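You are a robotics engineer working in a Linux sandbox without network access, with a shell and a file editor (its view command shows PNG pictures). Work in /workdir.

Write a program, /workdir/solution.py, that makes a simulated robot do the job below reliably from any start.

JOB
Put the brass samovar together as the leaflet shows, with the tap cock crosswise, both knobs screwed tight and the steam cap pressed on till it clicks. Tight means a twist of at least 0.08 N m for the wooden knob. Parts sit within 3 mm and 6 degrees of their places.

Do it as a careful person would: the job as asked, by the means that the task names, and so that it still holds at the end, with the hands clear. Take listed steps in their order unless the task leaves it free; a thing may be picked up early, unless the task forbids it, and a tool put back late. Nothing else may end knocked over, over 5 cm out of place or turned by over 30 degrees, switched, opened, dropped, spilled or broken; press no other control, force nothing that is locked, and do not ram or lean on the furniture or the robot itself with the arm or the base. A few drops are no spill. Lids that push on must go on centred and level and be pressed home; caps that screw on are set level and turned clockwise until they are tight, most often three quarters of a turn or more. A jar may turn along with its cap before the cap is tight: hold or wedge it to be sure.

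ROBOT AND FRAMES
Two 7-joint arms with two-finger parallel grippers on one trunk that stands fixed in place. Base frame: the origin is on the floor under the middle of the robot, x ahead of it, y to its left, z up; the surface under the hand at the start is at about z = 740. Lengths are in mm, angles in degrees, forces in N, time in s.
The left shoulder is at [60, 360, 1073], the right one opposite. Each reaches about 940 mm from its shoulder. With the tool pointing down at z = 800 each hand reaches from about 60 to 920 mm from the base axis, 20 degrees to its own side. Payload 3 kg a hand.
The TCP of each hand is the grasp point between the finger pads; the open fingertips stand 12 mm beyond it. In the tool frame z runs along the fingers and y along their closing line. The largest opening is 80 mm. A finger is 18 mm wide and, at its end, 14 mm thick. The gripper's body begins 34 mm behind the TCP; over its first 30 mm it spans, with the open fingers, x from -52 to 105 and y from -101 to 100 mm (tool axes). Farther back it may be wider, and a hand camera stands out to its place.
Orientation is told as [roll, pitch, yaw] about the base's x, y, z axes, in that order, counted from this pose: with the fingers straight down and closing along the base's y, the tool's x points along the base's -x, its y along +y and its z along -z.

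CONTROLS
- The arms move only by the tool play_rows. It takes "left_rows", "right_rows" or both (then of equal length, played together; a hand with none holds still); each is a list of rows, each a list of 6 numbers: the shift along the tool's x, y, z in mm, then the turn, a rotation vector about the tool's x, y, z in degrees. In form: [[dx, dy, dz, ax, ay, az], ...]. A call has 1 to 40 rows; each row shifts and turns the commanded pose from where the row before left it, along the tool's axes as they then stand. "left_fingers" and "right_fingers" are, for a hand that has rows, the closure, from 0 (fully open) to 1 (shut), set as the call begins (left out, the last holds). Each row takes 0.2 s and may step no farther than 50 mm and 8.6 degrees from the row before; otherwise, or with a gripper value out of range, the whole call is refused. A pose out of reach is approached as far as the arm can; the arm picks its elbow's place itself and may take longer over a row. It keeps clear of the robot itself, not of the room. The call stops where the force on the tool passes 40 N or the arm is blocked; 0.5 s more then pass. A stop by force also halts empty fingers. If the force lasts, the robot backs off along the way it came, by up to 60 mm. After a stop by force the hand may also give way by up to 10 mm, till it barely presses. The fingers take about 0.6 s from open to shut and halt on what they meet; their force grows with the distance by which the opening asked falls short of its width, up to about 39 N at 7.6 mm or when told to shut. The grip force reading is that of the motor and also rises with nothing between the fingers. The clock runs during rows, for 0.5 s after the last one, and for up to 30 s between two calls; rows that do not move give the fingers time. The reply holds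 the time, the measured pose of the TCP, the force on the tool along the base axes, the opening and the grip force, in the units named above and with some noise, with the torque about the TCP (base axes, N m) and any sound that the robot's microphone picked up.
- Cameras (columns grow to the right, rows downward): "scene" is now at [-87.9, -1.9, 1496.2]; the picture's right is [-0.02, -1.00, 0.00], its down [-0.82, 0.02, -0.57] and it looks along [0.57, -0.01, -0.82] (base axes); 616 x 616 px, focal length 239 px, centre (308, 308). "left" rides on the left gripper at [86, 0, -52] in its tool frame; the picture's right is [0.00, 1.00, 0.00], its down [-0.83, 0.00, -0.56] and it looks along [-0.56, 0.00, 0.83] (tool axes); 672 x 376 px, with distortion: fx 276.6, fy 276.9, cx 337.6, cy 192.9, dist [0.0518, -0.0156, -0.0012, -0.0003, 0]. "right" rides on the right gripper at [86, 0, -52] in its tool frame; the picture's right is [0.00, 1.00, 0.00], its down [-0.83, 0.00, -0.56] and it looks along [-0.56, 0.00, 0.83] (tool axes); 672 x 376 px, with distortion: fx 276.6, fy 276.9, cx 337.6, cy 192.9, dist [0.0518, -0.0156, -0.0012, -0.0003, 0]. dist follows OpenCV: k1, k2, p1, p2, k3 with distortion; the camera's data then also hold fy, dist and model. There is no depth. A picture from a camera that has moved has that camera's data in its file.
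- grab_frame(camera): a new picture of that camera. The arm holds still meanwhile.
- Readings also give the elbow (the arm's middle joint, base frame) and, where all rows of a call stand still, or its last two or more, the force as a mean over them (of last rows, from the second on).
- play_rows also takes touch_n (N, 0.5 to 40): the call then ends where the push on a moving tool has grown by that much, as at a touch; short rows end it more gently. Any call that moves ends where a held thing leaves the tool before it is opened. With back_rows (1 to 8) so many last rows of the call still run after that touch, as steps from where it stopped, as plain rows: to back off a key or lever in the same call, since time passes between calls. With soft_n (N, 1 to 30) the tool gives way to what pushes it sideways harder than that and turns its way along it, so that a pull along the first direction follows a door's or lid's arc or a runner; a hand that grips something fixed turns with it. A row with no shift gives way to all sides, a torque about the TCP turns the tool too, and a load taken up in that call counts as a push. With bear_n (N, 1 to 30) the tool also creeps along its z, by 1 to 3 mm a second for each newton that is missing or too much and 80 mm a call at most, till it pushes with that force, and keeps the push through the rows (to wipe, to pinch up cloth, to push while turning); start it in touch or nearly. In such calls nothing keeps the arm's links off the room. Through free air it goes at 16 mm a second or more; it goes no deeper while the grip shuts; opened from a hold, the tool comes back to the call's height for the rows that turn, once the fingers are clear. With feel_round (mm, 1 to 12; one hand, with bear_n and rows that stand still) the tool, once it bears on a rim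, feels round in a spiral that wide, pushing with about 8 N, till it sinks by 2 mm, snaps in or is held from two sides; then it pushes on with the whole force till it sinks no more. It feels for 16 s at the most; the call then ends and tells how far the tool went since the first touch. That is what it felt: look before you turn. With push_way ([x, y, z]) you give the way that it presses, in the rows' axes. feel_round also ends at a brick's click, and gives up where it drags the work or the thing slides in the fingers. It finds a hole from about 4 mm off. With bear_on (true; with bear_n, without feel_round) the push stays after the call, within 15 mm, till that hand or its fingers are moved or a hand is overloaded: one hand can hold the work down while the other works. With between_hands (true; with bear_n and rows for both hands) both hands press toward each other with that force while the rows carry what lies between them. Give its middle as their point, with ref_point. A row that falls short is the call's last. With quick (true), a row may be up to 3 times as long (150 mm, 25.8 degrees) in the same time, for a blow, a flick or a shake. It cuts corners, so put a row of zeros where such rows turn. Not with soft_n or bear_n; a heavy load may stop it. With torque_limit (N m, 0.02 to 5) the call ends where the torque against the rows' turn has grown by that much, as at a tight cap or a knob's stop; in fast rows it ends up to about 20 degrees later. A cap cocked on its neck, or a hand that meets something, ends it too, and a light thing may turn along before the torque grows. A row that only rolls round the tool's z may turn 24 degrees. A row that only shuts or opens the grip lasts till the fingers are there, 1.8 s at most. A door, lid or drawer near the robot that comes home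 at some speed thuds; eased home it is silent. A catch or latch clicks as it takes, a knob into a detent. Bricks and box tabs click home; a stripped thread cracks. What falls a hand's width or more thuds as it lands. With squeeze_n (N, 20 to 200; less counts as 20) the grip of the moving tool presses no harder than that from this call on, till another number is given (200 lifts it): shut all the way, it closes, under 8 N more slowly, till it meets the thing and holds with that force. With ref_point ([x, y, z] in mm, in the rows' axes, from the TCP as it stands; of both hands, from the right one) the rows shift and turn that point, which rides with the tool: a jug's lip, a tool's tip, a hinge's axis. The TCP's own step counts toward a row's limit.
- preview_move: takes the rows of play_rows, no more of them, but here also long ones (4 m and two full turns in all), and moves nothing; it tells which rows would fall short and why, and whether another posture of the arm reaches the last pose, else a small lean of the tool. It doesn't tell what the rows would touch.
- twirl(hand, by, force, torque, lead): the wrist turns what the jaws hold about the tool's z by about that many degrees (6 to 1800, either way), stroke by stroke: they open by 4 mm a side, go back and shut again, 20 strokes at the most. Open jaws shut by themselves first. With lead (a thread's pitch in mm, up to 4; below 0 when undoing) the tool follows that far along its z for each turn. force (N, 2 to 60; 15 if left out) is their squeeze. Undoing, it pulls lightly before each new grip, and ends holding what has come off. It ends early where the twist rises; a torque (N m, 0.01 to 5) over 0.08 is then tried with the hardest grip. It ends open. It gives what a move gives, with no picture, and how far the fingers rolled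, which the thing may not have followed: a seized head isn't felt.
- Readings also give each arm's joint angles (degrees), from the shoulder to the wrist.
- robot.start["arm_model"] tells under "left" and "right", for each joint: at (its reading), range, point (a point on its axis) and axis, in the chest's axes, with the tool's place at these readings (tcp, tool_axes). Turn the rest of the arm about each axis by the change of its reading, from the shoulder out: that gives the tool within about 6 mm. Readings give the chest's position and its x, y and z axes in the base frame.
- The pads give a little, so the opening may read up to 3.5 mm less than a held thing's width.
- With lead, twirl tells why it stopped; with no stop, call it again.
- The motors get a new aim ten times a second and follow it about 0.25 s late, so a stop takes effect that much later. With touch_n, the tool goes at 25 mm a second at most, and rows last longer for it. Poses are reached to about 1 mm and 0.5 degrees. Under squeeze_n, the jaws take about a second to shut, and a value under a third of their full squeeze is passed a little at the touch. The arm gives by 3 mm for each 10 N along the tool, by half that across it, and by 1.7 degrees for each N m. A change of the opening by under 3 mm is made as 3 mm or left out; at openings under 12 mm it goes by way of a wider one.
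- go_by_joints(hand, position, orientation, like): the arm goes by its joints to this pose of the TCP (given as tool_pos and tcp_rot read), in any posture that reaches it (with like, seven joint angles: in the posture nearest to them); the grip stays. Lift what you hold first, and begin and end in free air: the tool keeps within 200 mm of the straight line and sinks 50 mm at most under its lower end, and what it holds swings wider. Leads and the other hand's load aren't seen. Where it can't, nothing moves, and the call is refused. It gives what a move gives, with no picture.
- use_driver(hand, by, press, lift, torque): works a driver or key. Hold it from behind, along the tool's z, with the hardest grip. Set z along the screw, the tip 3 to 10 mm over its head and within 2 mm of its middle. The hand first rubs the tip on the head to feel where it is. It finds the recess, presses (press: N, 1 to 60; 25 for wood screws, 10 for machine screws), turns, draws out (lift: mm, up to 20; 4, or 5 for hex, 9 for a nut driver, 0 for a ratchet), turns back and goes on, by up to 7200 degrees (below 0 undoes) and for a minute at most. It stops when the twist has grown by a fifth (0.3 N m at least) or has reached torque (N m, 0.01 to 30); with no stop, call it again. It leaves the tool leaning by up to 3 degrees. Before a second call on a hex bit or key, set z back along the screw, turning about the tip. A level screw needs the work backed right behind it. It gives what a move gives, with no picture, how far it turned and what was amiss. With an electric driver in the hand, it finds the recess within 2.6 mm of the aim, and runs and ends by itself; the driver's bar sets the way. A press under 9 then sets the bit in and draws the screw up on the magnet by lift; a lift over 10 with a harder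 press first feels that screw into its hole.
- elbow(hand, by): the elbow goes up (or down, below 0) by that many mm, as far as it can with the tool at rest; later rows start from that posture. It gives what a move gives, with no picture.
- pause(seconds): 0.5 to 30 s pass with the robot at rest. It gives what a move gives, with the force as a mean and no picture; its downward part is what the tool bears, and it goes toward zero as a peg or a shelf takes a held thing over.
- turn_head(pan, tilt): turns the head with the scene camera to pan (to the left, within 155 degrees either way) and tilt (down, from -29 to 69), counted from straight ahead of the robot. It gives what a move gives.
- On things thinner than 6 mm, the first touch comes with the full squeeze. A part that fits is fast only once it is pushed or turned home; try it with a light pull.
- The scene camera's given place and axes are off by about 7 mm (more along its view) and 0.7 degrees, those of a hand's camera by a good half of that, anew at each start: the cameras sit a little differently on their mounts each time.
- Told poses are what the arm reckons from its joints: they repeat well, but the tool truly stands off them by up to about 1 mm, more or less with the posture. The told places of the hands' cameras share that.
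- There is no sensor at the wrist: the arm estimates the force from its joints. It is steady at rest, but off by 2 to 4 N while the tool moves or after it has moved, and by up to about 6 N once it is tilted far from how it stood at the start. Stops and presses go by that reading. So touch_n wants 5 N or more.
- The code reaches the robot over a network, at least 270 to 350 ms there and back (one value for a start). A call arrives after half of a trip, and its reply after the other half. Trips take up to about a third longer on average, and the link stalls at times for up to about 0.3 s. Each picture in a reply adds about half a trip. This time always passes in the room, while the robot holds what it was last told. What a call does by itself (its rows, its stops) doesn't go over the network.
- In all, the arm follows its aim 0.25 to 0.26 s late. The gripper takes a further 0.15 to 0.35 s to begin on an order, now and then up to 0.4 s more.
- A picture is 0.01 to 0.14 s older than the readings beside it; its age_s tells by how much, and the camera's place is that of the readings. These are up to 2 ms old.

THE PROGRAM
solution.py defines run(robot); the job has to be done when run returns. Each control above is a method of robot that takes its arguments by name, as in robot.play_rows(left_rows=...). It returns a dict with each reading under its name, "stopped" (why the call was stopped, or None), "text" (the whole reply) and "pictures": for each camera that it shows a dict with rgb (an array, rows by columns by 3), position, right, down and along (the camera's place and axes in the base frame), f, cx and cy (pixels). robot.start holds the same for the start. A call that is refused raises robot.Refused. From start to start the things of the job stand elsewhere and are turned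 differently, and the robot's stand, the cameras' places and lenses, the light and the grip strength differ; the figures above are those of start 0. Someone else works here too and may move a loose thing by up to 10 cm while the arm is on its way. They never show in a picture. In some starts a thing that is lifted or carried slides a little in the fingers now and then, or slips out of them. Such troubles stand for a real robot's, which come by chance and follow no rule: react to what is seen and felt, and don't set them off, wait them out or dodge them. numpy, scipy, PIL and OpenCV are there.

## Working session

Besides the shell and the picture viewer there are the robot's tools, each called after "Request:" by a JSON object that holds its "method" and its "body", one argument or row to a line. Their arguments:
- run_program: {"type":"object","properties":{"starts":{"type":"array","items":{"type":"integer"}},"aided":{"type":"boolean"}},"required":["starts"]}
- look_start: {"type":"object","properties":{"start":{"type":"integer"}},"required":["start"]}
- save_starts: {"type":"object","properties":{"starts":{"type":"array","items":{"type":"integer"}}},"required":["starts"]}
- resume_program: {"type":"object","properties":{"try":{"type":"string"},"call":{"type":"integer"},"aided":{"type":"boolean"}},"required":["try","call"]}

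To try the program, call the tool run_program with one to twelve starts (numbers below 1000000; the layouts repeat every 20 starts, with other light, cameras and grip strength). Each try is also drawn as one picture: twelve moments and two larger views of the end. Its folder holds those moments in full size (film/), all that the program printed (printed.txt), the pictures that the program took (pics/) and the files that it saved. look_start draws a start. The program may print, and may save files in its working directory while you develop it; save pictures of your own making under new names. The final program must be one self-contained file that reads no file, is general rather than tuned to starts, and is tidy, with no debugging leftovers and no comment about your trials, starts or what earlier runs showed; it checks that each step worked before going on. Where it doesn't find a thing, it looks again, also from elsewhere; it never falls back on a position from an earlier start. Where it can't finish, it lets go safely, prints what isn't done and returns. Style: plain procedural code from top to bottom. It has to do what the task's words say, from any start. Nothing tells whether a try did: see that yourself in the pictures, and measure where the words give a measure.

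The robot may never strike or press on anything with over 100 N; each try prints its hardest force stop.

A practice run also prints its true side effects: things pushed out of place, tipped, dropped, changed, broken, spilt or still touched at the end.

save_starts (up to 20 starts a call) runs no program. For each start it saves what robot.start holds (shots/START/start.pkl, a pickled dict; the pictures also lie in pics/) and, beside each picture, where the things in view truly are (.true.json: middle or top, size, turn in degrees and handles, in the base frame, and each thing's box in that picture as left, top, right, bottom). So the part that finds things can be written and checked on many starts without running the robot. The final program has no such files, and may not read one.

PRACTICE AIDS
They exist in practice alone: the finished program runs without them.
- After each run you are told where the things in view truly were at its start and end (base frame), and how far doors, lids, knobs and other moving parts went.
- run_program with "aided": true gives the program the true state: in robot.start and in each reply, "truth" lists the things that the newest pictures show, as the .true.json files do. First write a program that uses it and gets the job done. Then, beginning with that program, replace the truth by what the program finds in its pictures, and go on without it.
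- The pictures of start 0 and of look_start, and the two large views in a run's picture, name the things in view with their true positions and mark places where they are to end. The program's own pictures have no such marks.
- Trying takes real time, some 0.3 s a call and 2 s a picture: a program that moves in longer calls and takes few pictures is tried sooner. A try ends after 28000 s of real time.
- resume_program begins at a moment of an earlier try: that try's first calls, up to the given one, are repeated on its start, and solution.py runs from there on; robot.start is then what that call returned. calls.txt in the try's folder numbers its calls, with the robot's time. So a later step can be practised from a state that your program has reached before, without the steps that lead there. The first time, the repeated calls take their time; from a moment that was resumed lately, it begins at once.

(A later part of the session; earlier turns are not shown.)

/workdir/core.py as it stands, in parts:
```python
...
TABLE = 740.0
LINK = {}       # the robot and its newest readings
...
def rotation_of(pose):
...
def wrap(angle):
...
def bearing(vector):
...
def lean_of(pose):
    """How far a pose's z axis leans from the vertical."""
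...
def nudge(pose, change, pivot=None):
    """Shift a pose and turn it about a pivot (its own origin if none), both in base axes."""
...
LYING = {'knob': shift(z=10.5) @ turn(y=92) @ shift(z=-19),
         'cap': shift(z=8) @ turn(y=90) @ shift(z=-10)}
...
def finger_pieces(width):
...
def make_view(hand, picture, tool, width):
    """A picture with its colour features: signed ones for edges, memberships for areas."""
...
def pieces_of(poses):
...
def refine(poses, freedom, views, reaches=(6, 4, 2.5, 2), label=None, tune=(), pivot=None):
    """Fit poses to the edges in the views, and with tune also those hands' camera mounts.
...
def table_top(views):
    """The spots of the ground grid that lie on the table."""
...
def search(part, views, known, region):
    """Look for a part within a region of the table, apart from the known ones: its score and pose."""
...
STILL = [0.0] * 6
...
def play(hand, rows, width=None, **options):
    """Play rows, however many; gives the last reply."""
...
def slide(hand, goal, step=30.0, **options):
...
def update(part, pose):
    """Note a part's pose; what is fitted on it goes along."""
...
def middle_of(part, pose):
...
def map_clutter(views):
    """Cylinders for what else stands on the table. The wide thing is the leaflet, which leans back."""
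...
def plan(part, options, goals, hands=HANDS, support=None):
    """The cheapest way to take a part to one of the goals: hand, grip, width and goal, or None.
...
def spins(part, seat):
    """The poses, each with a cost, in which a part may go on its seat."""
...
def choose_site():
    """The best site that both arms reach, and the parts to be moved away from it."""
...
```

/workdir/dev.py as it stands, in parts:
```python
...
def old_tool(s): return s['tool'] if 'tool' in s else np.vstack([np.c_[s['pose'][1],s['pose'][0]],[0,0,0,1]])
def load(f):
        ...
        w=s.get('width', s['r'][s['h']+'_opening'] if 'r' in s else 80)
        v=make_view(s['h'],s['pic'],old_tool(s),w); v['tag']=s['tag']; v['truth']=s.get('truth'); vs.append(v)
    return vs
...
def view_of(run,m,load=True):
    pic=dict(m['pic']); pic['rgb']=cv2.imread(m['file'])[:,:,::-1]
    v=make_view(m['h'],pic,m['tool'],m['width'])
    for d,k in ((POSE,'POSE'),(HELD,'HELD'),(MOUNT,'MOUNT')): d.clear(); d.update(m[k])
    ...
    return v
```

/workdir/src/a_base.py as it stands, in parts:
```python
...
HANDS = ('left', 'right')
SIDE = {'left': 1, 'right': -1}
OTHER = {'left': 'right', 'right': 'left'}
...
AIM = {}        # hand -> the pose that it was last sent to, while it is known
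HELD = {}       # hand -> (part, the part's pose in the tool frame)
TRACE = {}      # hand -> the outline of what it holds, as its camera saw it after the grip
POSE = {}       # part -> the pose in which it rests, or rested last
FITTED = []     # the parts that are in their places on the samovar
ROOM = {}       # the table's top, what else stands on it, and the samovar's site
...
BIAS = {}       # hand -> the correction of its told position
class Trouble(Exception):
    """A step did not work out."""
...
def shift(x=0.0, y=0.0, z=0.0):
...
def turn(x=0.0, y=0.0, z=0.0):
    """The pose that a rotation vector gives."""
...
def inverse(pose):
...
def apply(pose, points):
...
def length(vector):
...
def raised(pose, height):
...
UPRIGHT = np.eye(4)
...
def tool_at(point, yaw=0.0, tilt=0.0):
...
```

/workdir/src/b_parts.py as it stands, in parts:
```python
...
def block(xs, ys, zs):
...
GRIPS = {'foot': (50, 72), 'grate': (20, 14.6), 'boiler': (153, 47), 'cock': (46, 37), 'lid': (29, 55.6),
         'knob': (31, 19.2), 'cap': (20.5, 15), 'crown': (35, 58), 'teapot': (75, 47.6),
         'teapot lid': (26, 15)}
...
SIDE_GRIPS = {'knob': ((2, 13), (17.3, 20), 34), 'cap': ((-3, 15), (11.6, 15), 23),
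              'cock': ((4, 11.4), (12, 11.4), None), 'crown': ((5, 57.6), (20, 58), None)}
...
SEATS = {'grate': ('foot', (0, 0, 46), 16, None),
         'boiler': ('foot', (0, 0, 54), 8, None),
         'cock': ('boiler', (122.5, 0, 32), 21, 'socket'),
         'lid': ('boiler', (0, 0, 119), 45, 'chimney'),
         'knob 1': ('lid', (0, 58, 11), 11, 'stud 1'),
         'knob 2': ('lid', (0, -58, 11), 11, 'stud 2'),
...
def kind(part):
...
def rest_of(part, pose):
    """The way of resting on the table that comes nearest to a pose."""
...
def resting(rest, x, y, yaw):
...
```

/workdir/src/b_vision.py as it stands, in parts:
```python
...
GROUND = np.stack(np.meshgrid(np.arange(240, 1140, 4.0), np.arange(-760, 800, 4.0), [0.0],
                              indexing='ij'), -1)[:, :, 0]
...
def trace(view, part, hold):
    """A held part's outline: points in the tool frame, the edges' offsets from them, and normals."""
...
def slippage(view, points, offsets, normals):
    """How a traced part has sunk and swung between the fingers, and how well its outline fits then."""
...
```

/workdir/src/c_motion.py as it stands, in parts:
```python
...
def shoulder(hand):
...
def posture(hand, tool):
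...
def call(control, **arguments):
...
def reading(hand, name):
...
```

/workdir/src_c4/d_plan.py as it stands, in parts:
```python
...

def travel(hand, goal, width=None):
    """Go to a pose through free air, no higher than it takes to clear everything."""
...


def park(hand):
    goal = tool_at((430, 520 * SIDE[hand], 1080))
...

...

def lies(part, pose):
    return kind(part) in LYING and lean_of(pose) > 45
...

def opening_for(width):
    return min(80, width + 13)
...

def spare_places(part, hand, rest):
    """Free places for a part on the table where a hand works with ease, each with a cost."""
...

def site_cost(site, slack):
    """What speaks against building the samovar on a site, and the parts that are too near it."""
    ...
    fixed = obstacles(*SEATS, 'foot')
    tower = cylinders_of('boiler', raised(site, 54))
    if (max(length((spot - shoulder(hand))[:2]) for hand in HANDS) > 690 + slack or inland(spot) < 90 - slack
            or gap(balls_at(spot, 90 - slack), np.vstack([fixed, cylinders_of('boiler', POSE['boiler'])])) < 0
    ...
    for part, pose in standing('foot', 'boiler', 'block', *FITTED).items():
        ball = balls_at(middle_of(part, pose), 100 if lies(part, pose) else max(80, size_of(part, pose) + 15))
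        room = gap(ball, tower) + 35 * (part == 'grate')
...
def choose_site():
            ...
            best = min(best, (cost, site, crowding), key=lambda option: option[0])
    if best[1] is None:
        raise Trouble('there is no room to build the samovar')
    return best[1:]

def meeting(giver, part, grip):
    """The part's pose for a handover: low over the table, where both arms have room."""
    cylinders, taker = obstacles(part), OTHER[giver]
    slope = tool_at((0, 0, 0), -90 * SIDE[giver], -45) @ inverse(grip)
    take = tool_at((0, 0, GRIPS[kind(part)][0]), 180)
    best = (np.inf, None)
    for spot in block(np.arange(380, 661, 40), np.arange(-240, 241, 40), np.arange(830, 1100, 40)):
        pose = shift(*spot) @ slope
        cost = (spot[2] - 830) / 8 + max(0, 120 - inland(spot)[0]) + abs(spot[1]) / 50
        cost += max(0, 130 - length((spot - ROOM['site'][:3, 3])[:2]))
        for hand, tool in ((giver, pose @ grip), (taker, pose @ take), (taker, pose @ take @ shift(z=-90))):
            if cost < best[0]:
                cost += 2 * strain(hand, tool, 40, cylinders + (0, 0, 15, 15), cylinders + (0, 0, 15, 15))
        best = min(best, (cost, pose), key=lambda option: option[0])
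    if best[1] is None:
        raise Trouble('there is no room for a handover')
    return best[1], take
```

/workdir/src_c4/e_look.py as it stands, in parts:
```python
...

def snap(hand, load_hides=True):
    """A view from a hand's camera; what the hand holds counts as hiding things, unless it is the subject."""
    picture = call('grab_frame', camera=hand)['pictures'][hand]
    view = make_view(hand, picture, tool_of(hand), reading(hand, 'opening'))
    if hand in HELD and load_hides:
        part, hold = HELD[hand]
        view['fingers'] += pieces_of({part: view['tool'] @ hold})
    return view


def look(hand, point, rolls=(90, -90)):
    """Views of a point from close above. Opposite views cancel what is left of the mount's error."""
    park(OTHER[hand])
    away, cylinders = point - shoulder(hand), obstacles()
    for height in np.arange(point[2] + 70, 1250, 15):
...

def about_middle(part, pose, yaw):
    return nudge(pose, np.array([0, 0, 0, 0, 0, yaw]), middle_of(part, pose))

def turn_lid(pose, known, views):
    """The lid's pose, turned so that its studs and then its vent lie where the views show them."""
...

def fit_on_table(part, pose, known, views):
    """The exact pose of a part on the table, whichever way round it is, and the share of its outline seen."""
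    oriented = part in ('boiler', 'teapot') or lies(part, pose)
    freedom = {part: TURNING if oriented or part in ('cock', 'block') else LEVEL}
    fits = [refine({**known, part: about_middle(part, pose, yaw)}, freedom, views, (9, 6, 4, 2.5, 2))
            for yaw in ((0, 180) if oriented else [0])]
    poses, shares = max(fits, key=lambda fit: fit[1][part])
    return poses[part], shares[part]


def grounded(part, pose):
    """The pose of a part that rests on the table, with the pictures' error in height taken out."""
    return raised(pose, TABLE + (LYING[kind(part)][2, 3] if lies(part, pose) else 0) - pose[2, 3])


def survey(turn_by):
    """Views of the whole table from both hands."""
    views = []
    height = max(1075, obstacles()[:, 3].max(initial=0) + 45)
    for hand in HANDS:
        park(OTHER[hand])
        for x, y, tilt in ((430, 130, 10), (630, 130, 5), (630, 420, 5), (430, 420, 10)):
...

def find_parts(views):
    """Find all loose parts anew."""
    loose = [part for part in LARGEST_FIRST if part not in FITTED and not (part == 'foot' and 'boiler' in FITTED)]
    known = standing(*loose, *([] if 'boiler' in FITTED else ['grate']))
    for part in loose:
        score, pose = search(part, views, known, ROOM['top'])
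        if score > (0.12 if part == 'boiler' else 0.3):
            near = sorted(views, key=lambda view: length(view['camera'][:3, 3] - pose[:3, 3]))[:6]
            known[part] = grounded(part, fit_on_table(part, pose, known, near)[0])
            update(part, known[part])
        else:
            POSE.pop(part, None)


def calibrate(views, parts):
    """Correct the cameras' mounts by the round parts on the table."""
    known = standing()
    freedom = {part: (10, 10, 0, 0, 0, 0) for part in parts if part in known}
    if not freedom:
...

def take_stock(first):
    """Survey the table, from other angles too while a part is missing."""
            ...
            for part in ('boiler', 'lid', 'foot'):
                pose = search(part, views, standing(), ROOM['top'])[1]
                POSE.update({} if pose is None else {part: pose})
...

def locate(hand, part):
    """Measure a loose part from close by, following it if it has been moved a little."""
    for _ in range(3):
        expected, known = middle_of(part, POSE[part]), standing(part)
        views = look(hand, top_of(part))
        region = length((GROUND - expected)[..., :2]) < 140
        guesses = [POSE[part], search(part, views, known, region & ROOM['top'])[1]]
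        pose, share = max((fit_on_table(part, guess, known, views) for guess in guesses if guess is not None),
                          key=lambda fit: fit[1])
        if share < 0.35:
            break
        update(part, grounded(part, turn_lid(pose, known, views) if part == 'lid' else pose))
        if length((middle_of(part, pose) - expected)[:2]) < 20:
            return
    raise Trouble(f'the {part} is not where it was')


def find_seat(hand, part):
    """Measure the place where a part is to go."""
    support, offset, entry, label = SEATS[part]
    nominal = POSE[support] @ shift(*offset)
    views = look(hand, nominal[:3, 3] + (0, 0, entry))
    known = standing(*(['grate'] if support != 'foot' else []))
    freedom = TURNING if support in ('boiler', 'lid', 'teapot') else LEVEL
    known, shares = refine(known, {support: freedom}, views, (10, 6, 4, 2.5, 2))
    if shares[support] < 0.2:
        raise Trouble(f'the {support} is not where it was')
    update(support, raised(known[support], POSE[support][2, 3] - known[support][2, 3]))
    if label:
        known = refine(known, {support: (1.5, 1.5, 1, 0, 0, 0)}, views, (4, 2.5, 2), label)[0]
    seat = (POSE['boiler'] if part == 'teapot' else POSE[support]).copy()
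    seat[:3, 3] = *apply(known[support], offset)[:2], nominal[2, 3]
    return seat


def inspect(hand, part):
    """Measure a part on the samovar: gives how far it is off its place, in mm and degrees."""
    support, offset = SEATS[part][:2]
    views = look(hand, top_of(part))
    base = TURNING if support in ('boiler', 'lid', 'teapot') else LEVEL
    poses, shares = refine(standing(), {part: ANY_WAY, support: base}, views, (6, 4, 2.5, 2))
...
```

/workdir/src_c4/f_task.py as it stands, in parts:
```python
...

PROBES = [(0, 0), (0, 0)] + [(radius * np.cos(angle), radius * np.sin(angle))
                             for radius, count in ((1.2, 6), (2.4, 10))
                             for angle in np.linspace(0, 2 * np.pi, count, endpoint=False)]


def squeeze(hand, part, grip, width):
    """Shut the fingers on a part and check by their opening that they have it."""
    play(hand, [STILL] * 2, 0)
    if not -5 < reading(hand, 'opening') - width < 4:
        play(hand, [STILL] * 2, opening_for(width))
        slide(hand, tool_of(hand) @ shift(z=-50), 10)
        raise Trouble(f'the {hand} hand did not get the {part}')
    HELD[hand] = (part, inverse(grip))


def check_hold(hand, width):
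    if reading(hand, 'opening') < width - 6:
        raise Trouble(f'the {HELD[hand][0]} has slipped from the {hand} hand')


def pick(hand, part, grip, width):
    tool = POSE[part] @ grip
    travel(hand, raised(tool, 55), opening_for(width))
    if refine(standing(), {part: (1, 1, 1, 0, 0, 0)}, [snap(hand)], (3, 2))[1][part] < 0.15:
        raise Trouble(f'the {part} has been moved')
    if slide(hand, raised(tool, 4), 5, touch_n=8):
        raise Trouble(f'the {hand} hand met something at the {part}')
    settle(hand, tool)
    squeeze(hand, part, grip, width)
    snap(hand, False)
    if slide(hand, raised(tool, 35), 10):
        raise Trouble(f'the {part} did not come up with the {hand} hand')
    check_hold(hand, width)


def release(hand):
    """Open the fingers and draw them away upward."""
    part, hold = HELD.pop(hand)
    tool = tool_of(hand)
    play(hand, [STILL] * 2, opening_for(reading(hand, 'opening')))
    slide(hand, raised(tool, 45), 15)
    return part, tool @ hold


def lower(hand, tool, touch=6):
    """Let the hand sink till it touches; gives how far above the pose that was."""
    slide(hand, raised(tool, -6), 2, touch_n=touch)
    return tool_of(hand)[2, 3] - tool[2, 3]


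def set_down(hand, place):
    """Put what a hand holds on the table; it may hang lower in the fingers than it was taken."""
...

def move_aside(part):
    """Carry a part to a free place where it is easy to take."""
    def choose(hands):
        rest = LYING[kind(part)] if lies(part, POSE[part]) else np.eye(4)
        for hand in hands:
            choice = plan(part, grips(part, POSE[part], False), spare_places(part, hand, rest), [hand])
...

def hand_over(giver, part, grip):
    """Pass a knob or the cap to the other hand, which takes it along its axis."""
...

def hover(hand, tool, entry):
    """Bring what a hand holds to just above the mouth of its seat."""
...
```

```bash
cd /workdir && python3 - <<'E'
def sub(path, old, new, count=1):
    s=open(path).read(); assert s.count(old)>=1, (path, old); open(path,'w').write(s.replace(old,new,count))
def between(path, a, b, new):
    s=open(path).read(); i=s.index(a); j=s.index(b,i) if b else len(s); open(path,'w').write(s[:i]+new+s[j:])
P='src/d_plan.py'
between(P,'def travel(','def park(','''def cruise(hand, goal, width=None):
    """Go to a pose through free air, no higher than it takes to clear everything."""
    cylinders, step = obstacles(), 25 if hand in HELD else 45
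    for height in np.arange(max(tool_of(hand)[2, 3], goal[2, 3]), 1250, 20):
        poses = route(hand, goal, height, step)
        if all(clearance(hand, pose, cylinders) > 14 for pose in poses if pose[2, 3] > height - 2):
            break
    else:
        raise Trouble(f'there is no clear way for the {hand} hand')
    stopped = follow(hand, poses, step + 3, width=width)
    if stopped:
        raise Trouble(f'the {hand} hand was stopped on its way ({stopped})')


def untwist(hand):
    """Bring an upper arm that has wound itself round back to the plain posture, well above everything."""
    cylinders, values = obstacles() + (0, 0, 90, 50), polar(hand, tool_of(hand), 0)
    while values[2] < 1150 and clearance(hand, from_polar(hand, values), cylinders) < 14:
        values[2] += 20
    cruise(hand, from_polar(hand, values))
    joints = reading(hand, 'joint angles')
    plain = [-SIDE[hand] * values[0], 0, 0, joints[3], 0, joints[5], posture(hand, tool_of(hand))[3]]
    call('go_by_joints', hand=hand, position=[float(value) for value in reading(hand, 'tool_pos')],
         orientation=[float(value) for value in reading(hand, 'tcp_rot')], like=[float(value) for value in plain])
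    AIM.pop(hand)


def travel(hand, goal, width=None):
    """Cruise to a pose, starting and ending in the elbow-up posture that the plans count on."""
    if abs(reading(hand, 'joint angles')[2]) > 70:
        untwist(hand)
    cruise(hand, goal, width)
    sag = posture(hand, goal)[1][2] - reading(hand, 'elbow')[2]
    if sag > 25:
        call('elbow', hand=hand, by=float(sag))
    if miss(hand, goal) > 4:
        settle(hand, goal)


''')
between(P,'def lies(','def opening_for(','''def side_grip(rest, height, yaw, tilt):
    """The tool pose on a lying part, at some height of its axis, with the fingertips off the table."""
    point = apply(rest, (0, 0, height))
    tool = tool_at(point, yaw, tilt) @ shift(z=min(0, point[2] - 13.3 - abs(tilt) / 8))
    return inverse(rest) @ tool


def grips(part, pose, final):
    """Ways to take a part, for fitting it (final) or just moving it: cost, tool pose on it, width."""
    name, rest, tilts = kind(part), rest_of(part, pose), (0, -10, 10, -20, 20)
    if lies(part, pose):
        (end, thin), (middle, thick), long = SIDE_GRIPS[name]
        if final:
            return [(0, side_grip(rest, end, 0, -np.degrees(np.arcsin(rest[2, 2]))), thin)]
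        return [(abs(tilt) / 2 + 12 * bool(yaw % 180), side_grip(rest, middle, yaw, tilt), long if yaw % 180 else thick)
                for yaw in range(0, 360, 90 if long else 180) for tilt in tilts]
    height, width = GRIPS[name]
    yaws = {'cock': (0, 180), 'teapot': (-40, -20, 0, 20, 40, 140, 160, 180, 200, 220)}.get(name, range(0, 360, 15))
    if name == 'cock':
        tilts = [-25] if final else [*tilts, -25]
    elif final and name in ('knob', 'cap'):
        tilts = [0]
    # The heavy tap is least likely to tip the boiler in the fingers if they close along it.
    return [(abs(tilt) / 2 + (name == 'boiler') * abs(yaw % 180 - 90) / 12,
             tool_at((0, 0, height), yaw, tilt), width) for yaw in yaws for tilt in tilts]


''')
between(P,'def spare_places(','def site_cost(','''def tower_on(site):
    return cylinders_of('boiler', raised(site, SEATS['boiler'][1][2]))


def ease_of_taking(part, pose, hands, cylinders):
    """The least strain with which a part that allows only one or two grips can be taken for fitting."""
    options = grips(part, pose, True)
    if len(options) > 2:
        return 0
    return min(strain(hand, pose @ grip, opening_for(width), cylinders, cylinders)
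               for hand in hands for _, grip, width in options)


def spare_places(part, hand, rest):
    """Free places for a part on the table where a hand works with ease, each with a cost."""
    spots = GROUND[::5, ::5].reshape(-1, 3)
    around = np.vstack([obstacles(part), tower_on(ROOM['site'])])
    cylinders = np.vstack([around, tower_on(ROOM['site']) + (0, 0, 75, 0)])
    size = size_of(part, rest)
    free = (length(spots[:, None, :2] - cylinders[:, :2]) - cylinders[:, 2]).min(1) - size
    away = spots - shoulder(hand)
    costs = (np.maximum(0, 100 - free) + np.maximum(0, np.abs(length(away[:, :2]) - 500) - 90)
             + np.maximum(0, 150 - inland(spots)) / 3 + length((spots - POSE[part][:3, 3])[:, :2]) / 15) / 3
    costs[(free < 20) | (inland(spots) < size + 55) | (np.abs(spots[:, 1]) > 470)] = np.inf
    places = []
    for _ in range(5):
        index = costs.argmin()
        for yaw in range(0, 360, 30):
            place = resting(rest, *spots[index, :2], yaw)
            places.append((costs[index] + 2 * ease_of_taking(part, place, [hand], around), place))
        costs[length(spots - spots[index]) < 70] = np.inf
    return places


''')
sub(P,"    tower = cylinders_of('boiler', raised(site, 54))\n","    tower = tower_on(site)\n")
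sub(P,"100 if lies(part, pose) else max(80, size_of(part, pose) + 15))","100 if lies(part, pose) or part == 'cock' else 85)")
between(P,"    if best[1] is None:\n        raise Trouble('there is no room to build",'def meeting(','''    _, site, crowding = best
    if site is None:
        raise Trouble('there is no room to build the samovar')
    return site, crowding + [part for part, pose in standing('foot', 'boiler', 'block', *FITTED, *crowding).items()
                             if ease_of_taking(part, pose, HANDS, tower_on(site)) == np.inf]


''')
between(P,'def meeting(',None,'''def meeting(giver, part, grip):
    """The part's pose for a handover, low over the table where both arms have room, and the taker's grip."""
    cylinders, taker, tilt = obstacles(part) + (0, 0, 10, 10), OTHER[giver], -25 if part == 'cock' else 0
    take = tool_at((0, 0, GRIPS[kind(part)][0]), 180, tilt)
    slopes = {yaw: tool_at((0, 0, 0), yaw - 90 * SIDE[giver], tilt / 2 - 45) @ inverse(grip) for yaw in (0, -25, 25)}
    spots = block(np.arange(380, 701, 40), np.arange(-280, 281, 40), np.arange(820, 1100, 30))
    costs = ((spots[:, 2] - 820) / 4 + np.maximum(0, 170 - inland(spots)) / 2 + np.abs(spots[:, 1]) / 50
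             + np.maximum(0, 130 - length((spots - ROOM['site'][:3, 3])[:, :2])))
    best = (np.inf, None)
    for index in costs.argsort():
        for yaw, slope in slopes.items():
            pose, cost = shift(*spots[index]) @ slope, costs[index] + abs(yaw) / 5
            back = pose @ shift(z=75) @ take
            for hand, tool in ((giver, pose @ grip), (taker, pose @ take), (taker, back @ shift(z=-45)),
                               (taker, back @ turn(z=80 * SIDE[giver]))):
                if cost < best[0]:
                    cost += strain(hand, tool, 45, cylinders, cylinders)
            best = min(best, (cost, pose), key=lambda option: option[0])
    if best[1] is None:
        raise Trouble('there is no room for a handover')
    return best[1], take
''')
E
grep -h -A3 "<meeting" runs/015_start105/log.txt runs/015_start24/log.txt| cut -c1-150 | head -20
```

```text
   401 #174    <meeting (<660.0 199.9 987.1 y-90.0 l47.0> <0.0 0.0 31.0 y-0.0 l0.0>)
   408 #175      . play_ l 25  <660.7 200.6 989.0 y90.2 l45.1> F [-0.1  2.8  1.4] o 12.6 j7 -87.0 -118  
   410 #176      . elbow l 0 {'by': 70.42920688614845} <660.3 199.9 989.8 y90.3 l45.1> F [-0.3  4.1  1.4] o 12.6 j7 -112.6 -118  
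   416 #177      . play_ r 23 {'right_fingers': 0.4375} <661.2 89.6 1088.6 y-89.8 l46.9> F [0.7 0.5 0.5] o 45.0 j7 -95.2 -91  
--
   711 #237    <meeting (<660.0 199.9 987.1 y-90.0 l47.0> <0.0 0.0 31.0 y-0.0 l0.0>)
   716 #238      . play_ l 19  <661.3 200.6 990.1 y90.5 l45.1> F [0.  2.8 0.3] o 12.2 j7 -89.8 -118  
   718 #239      . elbow l 0 {'by': 60.129206886148495} <661.0 200.0 990.0 y90.4 l45.0> F [1.2 3.3 0.7] o 12.2 j7 -113.2 -118  
   724 #240      . play_ r 23 {'right_fingers': 0.4375} <660.8 90.1 1089.0 y-89.8 l46.8> F [ 2.   0.3 -0.7] o 44.6 j7 -90.5 -91  
--
   997 #294    <meeting (<460.0 -234.1 948.4 y90.0 l45.0> <0.0 0.0 20.5 y-0.0 l0.0>)
  1002 #295      . play_ r 17  <460.2 -240.1 950.4 y-90.1 l45.0> F [ 0.9  0.7 -0.2] o 14.8 j7 -131.5 -133  
  1007 #296      . play_ l 23 {'left_fingers': 0.4375} <458.3 -135.3 1048.4 y90.0 l45.0> F [0.1 2.2 1.7] o 45.0 j7 -76.7 -96  
  1010 #297      . play_ l 11  <461.7 -166.2 1016.5 y172.9 l45.0> F [-0.1  2.9  1.5] o 45.0 j7 28.4 -19  
--
   621 #271    <meeting (<620.0 239.9 987.1 y-90.0 l47.0> <0.0 0.0 31.0 y-0.0 l0.0>)
   628 #272      . play_ l 26  <618.4 239.2 991.2 y89.9 l45.1> F [ 0.4 -1.2  3. ] o 12.4 j7 -124.8 -123  
   634 #273      . play_ r 24 {'right_fingers': 0.4375} <618.7 128.8 1090.5 y-89.7 l46.8> F [-1.3  1.1 -2.9] o 45.0 j7 -86.8 -89  
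   637 #274      . play_ r 11  <619.0 161.3 1060.3 y-173.3 l47.1> F [-1.1  1.6 -1.5] o 45.0 j7 -8.0 -10  
```

```bash
cd /workdir && python3 - <<'E'
def sub(path, old, new, count=1):
    s=open(path).read(); assert s.count(old)>=1, (path, old); open(path,'w').write(s.replace(old,new,count))
def between(path, a, b, new):
    s=open(path).read(); i=s.index(a); j=s.index(b,i) if b else len(s); open(path,'w').write(s[:i]+new+s[j:])
P='src/e_look.py'
between(P,'def snap(','def look(','''def snap(hand, load_hides=True):
    """A view from a hand's camera; what the hand holds counts as hiding things, unless it is the subject.

    The camera's told place is steadier than the tool's, and so corrects it.
    """
    view = make_view(hand, call('grab_frame', camera=hand)['pictures'][hand], reading(hand, 'opening'))
    BIAS[hand] = BIAS.get(hand, 0) + 0.25 * (view['tool'] - tool_of(hand))[:3, 3]
    if hand in HELD and load_hides:
        part, hold = HELD[hand]
        view['fingers'] += pieces_of({part: view['tool'] @ hold})
    return view


''')
between(P,'def about_middle(','def turn_lid(','''def variants(part, pose):
    """A pose on the table and those that are easily mistaken for it."""
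    if not lies(part, pose):
        return [pose, pose @ turn(z=180)] if part in ('boiler', 'teapot') else [pose]
    ground = pose @ inverse(rest_of(part, pose))
    poses = [ground @ rest for rest in LYING[kind(part)]]
    return poses + [nudge(pose, np.array([0, 0, 0, 0, 0, 180]), middle_of(part, pose)) for pose in poses]


''')
between(P,'def fit_on_table(','def survey(','''def fit_on_table(part, pose, known, views):
    """The exact pose of a part on the table from the nearest views, and the share of its outline seen."""
    near = sorted(views, key=lambda view: length(view['camera'][:3, 3] - pose[:3, 3]))[:6]
    freedom = LEVEL if part in ROUND and not lies(part, pose) else TURNING
    poses, shares = refine({**known, part: pose}, {part: freedom}, near, (9, 6, 4, 2.5, 2))
    return raised(poses[part], TABLE + rest_of(part, pose)[2, 3] - poses[part][2, 3]), shares[part]


def identify(part, views, known, region, belief=None):
    """The best fit of a part within a region of the table; an earlier belief has to be clearly beaten."""
    found = [search(part, rest, views, known, region) for rest in [UPRIGHT, *LYING.get(kind(part), [])[:1]]]
    least = max(0.12 if part == 'boiler' else 0.3, 0.6 * max(score for score, _ in found))
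    fits = [fit_on_table(part, variant, known, views)
            for score, pose in found if score > least for variant in variants(part, pose)]
    if belief is not None:
        pose, share = fit_on_table(part, belief, known, views)
        fits.append((pose, share + 0.06))
    return max(fits, key=lambda fit: fit[1], default=(None, 0))


''')
between(P,'def find_parts(','def calibrate(','''def find_parts(views):
    """Find all loose parts anew."""
    loose = [part for part in LARGEST_FIRST if part not in FITTED and not (part == 'foot' and 'boiler' in FITTED)]
    known = standing(*loose, *([] if 'boiler' in FITTED else ['grate']))
    for part in loose:
        pose, share = identify(part, views, known, ROOM['top'])
        if share > 0.25:
            known[part] = pose
            update(part, pose)
        else:
            POSE.pop(part, None)


''')
sub(P,"pose = search(part, views, standing(), ROOM['top'])[1]","pose = search(part, UPRIGHT, views, standing(), ROOM['top'])[1]")
between(P,'def locate(',None,'''def locate(hand, part):
    """Measure a loose part from close by, following it if it has been moved a little."""
    for _ in range(3):
        expected, known = middle_of(part, POSE[part]), standing(part)
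        views = look(hand, top_of(part))
        region = ROOM['top'] & (length((GROUND - expected)[..., :2]) < 140)
        pose, share = identify(part, views, known, region, POSE[part])
        if share < 0.4:
            break
        update(part, turn_lid(pose, known, views) if part == 'lid' else pose)
        if length((middle_of(part, pose) - expected)[:2]) < 20:
            return
    raise Trouble(f'the {part} is not where it was')


def freedom_of(support):
    return TURNING if support in ('boiler', 'lid', 'teapot') else LEVEL


def seat_of(part):
    return POSE[SEATS[part][0]] @ shift(*SEATS[part][1])


def find_seat(hand, part):
    """Measure the place where a part is to go."""
    support, offset, entry, label = SEATS[part]
    views = look(hand, seat_of(part)[:3, 3] + (0, 0, entry))
    known, shares = refine(standing(part, 'grate'), {support: freedom_of(support)}, views, (10, 6, 4, 2.5, 2))
    if shares[support] < 0.2:
        raise Trouble(f'the {support} is not where it was')
    update(support, raised(known[support], POSE[support][2, 3] - known[support][2, 3]))
    if label:
        known, shares = refine(known, {support: (1.5, 1.5, 1, 0, 0, 0)}, views, (4, 2.5, 2), label)
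        if shares[support] < 0.25:
            raise Trouble(f'the place for the {part} is not to be seen')
    seat = seat_of(part)
    seat[:2, 3] = apply(known[support], offset)[:2]
    return seat


def sits_right(hand, part):
    """Measure a part on the samovar and tell whether it is in its place."""
    support, offset = SEATS[part][:2]
    views = look(hand, top_of(part))
    poses, shares = refine(standing(), {part: ANY_WAY, support: freedom_of(support)}, views)
    if shares[part] < 0.25:
        raise Trouble(f'the {part} is not on the {support}')
    update(support, raised(poses[support], POSE[support][2, 3] - poses[support][2, 3]))
    error = inverse(poses[support] @ shift(*offset)) @ poses[part]
    yaw = wrap(2 * bearing(error[:3, 0])) / 2 if part in ('cock', 'lid', 'teapot') else 0
    right = length(error[:2, 3]) < 2.6 and abs(error[2, 3]) < 2.6 and max(abs(yaw), lean_of(error)) < 4
    level = shift(*error[:2, 3]) @ turn(z=bearing(error[:3, 0]) * (part != 'crown'))
    update(part, seat_of(part) @ (level if right else error))
    return right
''')

P='src/f_task.py'
between(P,'def squeeze(','def release(','''def squeeze(hand, part, grip, width):
    """Shut the fingers on a part and check by their opening that they have it."""
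    play(hand, [STILL] * 2, 0)
    if not -5 < reading(hand, 'opening') - width < 4:
        play(hand, [STILL] * 2, opening_for(width))
        slide(hand, tool_of(hand) @ shift(z=-50), 10)
        raise Trouble(f'the {hand} hand did not get the {part}')
    HELD[hand] = (part, inverse(grip))
    TRACE.pop(hand, None)


def note_hold(hand):
    part, hold = HELD[hand]
    marks = trace(snap(hand, False), part, hold)
    if len(marks[0]) > 12:
        TRACE[hand] = (hold, marks)


def check_hold(hand):
    """Make sure that a hand still has its part; tells whether that has slid in the fingers."""
    part, hold = HELD[hand]
    if reading(hand, 'opening') < 6:
        raise Trouble(f'the {part} has slipped from the {hand} hand')
    if hand not in TRACE:
        return False
    first, marks = TRACE[hand]
    change, score = slippage(snap(hand, False), *marks)
    if score < 0.25:
        return False
    HELD[hand] = (part, change @ first)
    return length((change @ first - hold)[:3, 3]) > 0.6 or length(rotation_of(change @ first @ inverse(hold))) > 1


def pick(hand, part, grip, width):
    tool = POSE[part] @ grip
    travel(hand, raised(tool, 55), opening_for(width))
    poses, shares = refine(standing(), {part: (1, 1, 1, 0, 0, 0)}, [snap(hand)], (3, 2))
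    if shares[part] < 0.15 or length((poses[part] - POSE[part])[:2, 3]) > 2.5:
        raise Trouble(f'the {part} has been moved')
    if slide(hand, raised(tool, 4), 5, touch_n=8):
        raise Trouble(f'the {hand} hand met something at the {part}')
    settle(hand, tool)
    squeeze(hand, part, grip, width)
    if not lies(part, POSE[part]):
        note_hold(hand)
    stopped = slide(hand, raised(tool, 25), 10)
    if stopped:
        raise Trouble(f'the {part} did not come up with the {hand} hand ({stopped})')


''')
between(P,'def set_down(','def move_aside(','''def hover(hand, goal, height):
    """Bring a held part to just over some height above its goal, however it hangs in the fingers."""
    travel(hand, raised(goal, height + 35) @ inverse(HELD[hand][1]))
    check_hold(hand)
    for _ in range(3):
        tool = raised(goal, height + 5) @ inverse(HELD[hand][1])
        if slide(hand, tool, 4, touch_n=7):
            raise Trouble(f'the {HELD[hand][0]} met something above its place')
        settle(hand, tool)
        if not check_hold(hand):
            return


def set_down(hand, place):
    part = HELD[hand][0]
    hover(hand, place, 10)
    lower(hand, place)
    release(hand)
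    update(part, place)


''')
between(P,'def release(','def hover(','''def release(hand):
    """Open the fingers and draw them away upward."""
    del HELD[hand]
    tool = tool_of(hand)
    play(hand, [STILL] * 2, opening_for(reading(hand, 'opening')))
    slide(hand, raised(tool, 45), 15)


def lower(hand, goal, touch=6):
    """Let a held part sink till it touches; gives how far above its goal that was."""
    tool = goal @ inverse(HELD[hand][1])
    slide(hand, raised(tool, -6), 2, touch_n=touch)
    return tool_of(hand)[2, 3] - tool[2, 3]


''')
sub(P,"        rest = LYING[kind(part)] if lies(part, POSE[part]) else np.eye(4)\n","        rest = rest_of(part, POSE[part])\n")
between(P,'def hand_over(',None,'''def measure_offer(giver, part, pose, views):
    """The pose of the part that a hand holds out; it may have swung between the fingers."""
    tool, fits = tool_of(giver), []
    for angle in (0, -7, 7, -14, 14):
        guess = nudge(pose, np.r_[0, 0, 0, angle * tool[:3, 1]], tool[:3, 3])
        spread = (3, 3, 3) + (3 if angle else 1,) * 3
        poses, shares = refine({part: guess}, {part: spread}, views, (10, 6, 4, 2.5, 2))
        fits.append((poses[part], shares[part] - 0.06 * bool(angle)))
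    pose, share = max(fits, key=lambda fit: fit[1])
    if share < 0.3:
        raise Trouble(f'the {part} does not sit as it should in the {giver} hand')
    return pose


def hand_over(giver, part, grip):
    """Pass a part that lay on its side to the other hand, which takes it from its upper end."""
    taker, width = OTHER[giver], GRIPS[kind(part)][1]
    pose, take = meeting(giver, part, grip)
    travel(giver, pose @ grip)
    check_hold(giver)
    pose, views = tool_of(giver) @ inverse(grip), []
    back = pose @ shift(z=75) @ take
    travel(taker, back @ shift(z=-45), max(45, opening_for(width)))
    for tool in (back @ turn(z=80 * SIDE[giver]), back):
        if slide(taker, tool):
            raise Trouble(f'the {taker} hand was stopped at the handover')
        views.append(snap(taker))
        views[-1]['fingers'] += [(shape, tool_of(giver)) for shape in finger_pieces(reading(giver, 'opening'))]
    check_hold(giver)
    pose = measure_offer(giver, part, pose, views)
    slide(taker, pose @ shift(z=30) @ take, 15, width=opening_for(width))
    if slide(taker, pose @ take, 4, touch_n=8):
        raise Trouble(f'the {taker} hand met something at the handover')
    settle(taker, pose @ take)
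    squeeze(taker, part, take, width)
    del HELD[giver]
    play(giver, [STILL] * 2, min(80, max(width, reading(giver, 'opening')) + 17))
    slide(giver, tool_of(giver) @ shift(z=-70), 15)
    note_hold(taker)
    slide(taker, tool_of(taker) @ shift(z=-40), 15)
    park(giver)


# ---------------------------------------------------------------- fitting

def insert(hand, part, goal):
    """Lower a part onto its seat, feeling round where it meets a rim; gives its pose there."""
    entry, home = SEATS[part][2], TOUCH_HEIGHTS.get(kind(part), 3.5)
    for probes in (PROBES[:7], PROBES):
        hover(hand, goal, entry)
        height = entry + 5
        for x, y in probes:
            aim = shift(x, y) @ goal
            settle(hand, raised(aim, height) @ inverse(HELD[hand][1]))
            height = lower(hand, aim, 8 if part == 'cap' else 6)
            if height < -4.5:
                raise Trouble(f'there is nothing under the {part}')
            if height < home:
                return raised(aim, height)
            height += 3
            slide(hand, raised(aim, height) @ inverse(HELD[hand][1]), 5)
        slide(hand, raised(goal, entry + 35) @ inverse(HELD[hand][1]), 10)
        goal = min((pose for _, pose in spins(part, find_seat(hand, part))),
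                   key=lambda pose: length(rotation_of(inverse(goal) @ pose)))
    raise Trouble(f'the {part} does not go into its place')


def insert_cock(hand, goal):
    """The boiler tips under a push on its tap too light to feel, so this goes by sight."""
    def socket_drop():
        poses, shares = refine(standing(), {'boiler': (1, 1, 4, 0, 0, 0)}, [snap(hand)], (10, 5, 2.5, 2), 'socket')
        return (POSE['boiler'] - poses['boiler'])[2, 3], shares['boiler']

    hover(hand, goal, SEATS['cock'][2])
    tool = goal @ inverse(HELD[hand][1])
    socket_drop()
    slide(hand, raised(tool, 14), 2)
    socket_drop()
    slide(hand, raised(tool, 1.2), 2)


def square_up(hand, part, pose):
    """Take a fresh grip along the axis of a knob or cap that has swung in the fingers."""
    height, width = GRIPS[kind(part)]
    grip = tool_at((0, 0, height), bearing(-(inverse(pose) @ tool_of(hand))[:3, 0]))
    if miss(hand, pose @ grip) > 3:
        play(hand, [STILL] * 2, width + 10)
        settle(hand, pose @ grip)
        squeeze(hand, part, grip, width)


def screw_tight(hand, part):
    """Twirl a knob down; between turns the hand goes back onto the stud's axis."""
    axis = tool_of(hand)
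    for _ in range(10):
        if 'torque asked' in str(call('twirl', hand=hand, by=360, force=15, torque=0.13, lead=0.8)['stopped']):
            return
        settle(hand, tool_at((*axis[:2, 3], tool_of(hand)[2, 3]), bearing(-tool_of(hand)[:3, 0])))
    raise Trouble(f'the {part} does not get tight')


def press_on(hand):
    """Press the cap till it clicks, then take the push off again."""
    for force in (12, 20, 29):
        if 'snap' not in LINK['heard']:
            play(hand, [STILL] * 8, bear_n=force)
    for _ in range(3):
        push = reading(hand, 'wrist_force')[2]
        if push > 4:
            slide(hand, raised(tool_of(hand), 0.3 * (push - 2)), 3)
    if 'snap' not in LINK['heard']:
        raise Trouble('the cap did not click')


def plan_fitting(part, seat, hands):
    goals = [(0, None)] if lies(part, POSE[part]) else spins(part, seat)
    return plan(part, grips(part, POSE[part], True), goals, hands, SEATS[part][0])


def take_for_fitting(part):
    """Get a part from the table into a hand that can fit it: gives the hand and the part's goal."""
    for _ in range(4):
        choice = plan_fitting(part, seat_of(part), HANDS)
        if not choice:
            move_aside(part)
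            continue
        hand = choice[0]
        seat = find_seat(OTHER[hand] if lies(part, POSE[part]) else hand, part)
        locate(hand, part)
        choice = plan_fitting(part, seat, [hand])
        if not choice:
            continue
        _, grip, width, goal = choice
        pick(hand, part, grip, width)
        if goal is None:
            hand_over(hand, part, grip)
            hand, grip = OTHER[hand], inverse(HELD[OTHER[hand]][1])
            width, cylinders, beside = opening_for(reading(hand, 'opening')), obstacles(), obstacles(SEATS[part][0])
            goal = min((goal for _, goal in spins(part, seat)),
                       key=lambda goal: strain(hand, goal @ grip, width, cylinders, beside))
        return hand, goal
    raise Trouble(f'there is no way to take the {part}')


def put_in(hand, part, goal):
    LINK['heard'] = ''
    if part == 'cock':
        insert_cock(hand, goal)
    else:
        pose = insert(hand, part, goal)
        if kind(part) in ('knob', 'cap'):
            square_up(hand, part, pose)
        if kind(part) == 'knob':
            screw_tight(hand, part)
        if part == 'cap':
            press_on(hand)
    release(hand)
    update(part, goal)


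def fit(part):
    """Fit a part; one that then sits askew is taken up and put in again. The touch tells of the hidden grate."""
    hand, goal = take_for_fitting(part)
    for _ in range(3):
        put_in(hand, part, goal)
        if part == 'grate' or sits_right(hand, part):
            FITTED.append(part)
            return
        choice = plan_fitting(part, seat_of(part), [hand])
        if not choice or kind(part) in ('knob', 'cap'):
            break
        _, grip, width, goal = choice
        pick(hand, part, grip, width)
    raise Trouble(f'the {part} does not sit right')


def prepare_site():
    """Stand the foot where both arms reach it, with room all round."""
    ROOM['site'], crowding = choose_site()
    for part in crowding:
        move_aside(part)
    if length((ROOM['site'] - POSE['foot'])[:2, 3]) < 5:
        return
    for hands in (HANDS, None):
        choice = plan('foot', grips('foot', POSE['foot'], True), spins('foot', ROOM['site']), hands or [hand])
        if not choice:
            raise Trouble('the foot cannot be taken where it is')
        hand, grip, width, place = choice
        if hands:
            locate(hand, 'foot')
    pick(hand, 'foot', grip, width)
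    set_down(hand, place)


def let_go():
    """Get both hands free and clear, setting down what they hold."""
    call('pause', seconds=1.5)
    for hand in HANDS:
        if hand in HELD and reading(hand, 'opening') < 6:
            del HELD[hand]
        if tool_of(hand)[2, 3] < 1060:
            slide(hand, raised(tool_of(hand), 50), 10)
    for hand, (part, hold) in list(HELD.items()):
        park(OTHER[hand])
        rest = LYING[kind(part)][0] if abs(hold[2, 2]) < 0.5 else UPRIGHT
        cylinders, width = obstacles(), opening_for(reading(hand, 'opening'))
        cost, place = min(spare_places(part, hand, rest), key=lambda option: option[0] + strain(
            hand, option[1] @ inverse(hold), width, cylinders, cylinders))
        set_down(hand, place)
    for hand in HANDS:
        park(hand)


def run(robot):
    LINK.update(robot=robot, readings=robot.start, heard='')
    ROOM['clutter'] = np.zeros((0, 4))
    for attempt in range(8):
        try:
            if attempt:
                let_go()
            take_stock()
            missing = [part for part in ('foot', *SEATS) if part not in POSE]
            if missing:
                print('not to be found:', ', '.join(missing))
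                break
            if 'boiler' not in FITTED:
                prepare_site()
            for part in list(SEATS)[len(FITTED):]:
                fit(part)
            break
        except (Trouble, robot.Refused) as trouble:
            print(trouble)
    try:
        let_go()
    except (Trouble, robot.Refused) as trouble:
        print(trouble)
    if len(FITTED) < len(SEATS):
        print('not fitted:', ', '.join(part for part in SEATS if part not in FITTED))
''')
sub(P,"PROBES = [(0, 0), (0, 0)] + [(radius * np.cos(angle), radius * np.sin(angle))\n                             for radius, count in ((1.2, 6), (2.4, 10))\n                             for angle in np.linspace(0, 2 * np.pi, count, endpoint=False)]\n",
"""PROBES = [(0, 0)] + [(radius * np.cos(angle), radius * np.sin(angle))
                     for radius, count in ((1.2, 6), (2.4, 10), (3.6, 14))
                     for angle in np.linspace(0, 2 * np.pi, count, endpoint=False)]
# A part that touches lower than this above its seat has gone in.
TOUCH_HEIGHTS = {'grate': 6, 'boiler': 4.5, 'knob': 8, 'cap': 7, 'crown': 6, 'teapot': 5}
""")
P='src/e_look.py'
between(P,'def take_stock(','def locate(','''def take_stock():
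    """Survey the table, from other angles too while a part is missing; the first survey also calibrates."""
    views, first = [], not ROOM.get('calibrated')
    for turn_by in (0, 45, -45):
        views += survey(turn_by)
        if first and not turn_by:
            ROOM['top'] = table_top(views)
            ROOM['inland'] = distance_transform_edt(np.pad(ROOM['top'], 1))[1:-1, 1:-1]
            POSE.clear()
            for part in ('boiler', 'lid', 'foot'):
                pose = search(part, UPRIGHT, views, standing(), ROOM['top'])[1]
                POSE.update({} if pose is None else {part: pose})
            calibrate(views)
        find_parts(views)
        if all(part in POSE for part in ('foot', *SEATS)):
            break
    ROOM['clutter'] = map_clutter(views)
    if first:
        for hand in HANDS:
            part = min((part for part in ROUND if part in POSE),
                       key=lambda part: abs(length((POSE[part][:3, 3] - shoulder(hand))[:2]) - 480))
            views += look(hand, top_of(part), (90, 0, -90))
        calibrate(views)
        ROOM['calibrated'] = True


''')
sub(P,"def calibrate(views, parts):","def calibrate(views):")
sub(P,"for part in parts if part in known}","for part in ROUND if part in known}")
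# dev
sub('dev.py',"make_view(s['h'],s['pic'],old_tool(s),w)","make_view(s['h'],s['pic'],w)")
sub('dev.py',"make_view(m['h'],pic,m['tool'],m['width'])","make_view(m['h'],pic,m['width'])")
E
python3 build.py && python3 -m pyflakes core.py 2>/dev/null; python3 -c "import core"; ls runs/012_start100
```

```text
cal.pkl
calls.txt
film
film.png
pics
printed.txt
shots.pkl
solution.py
```

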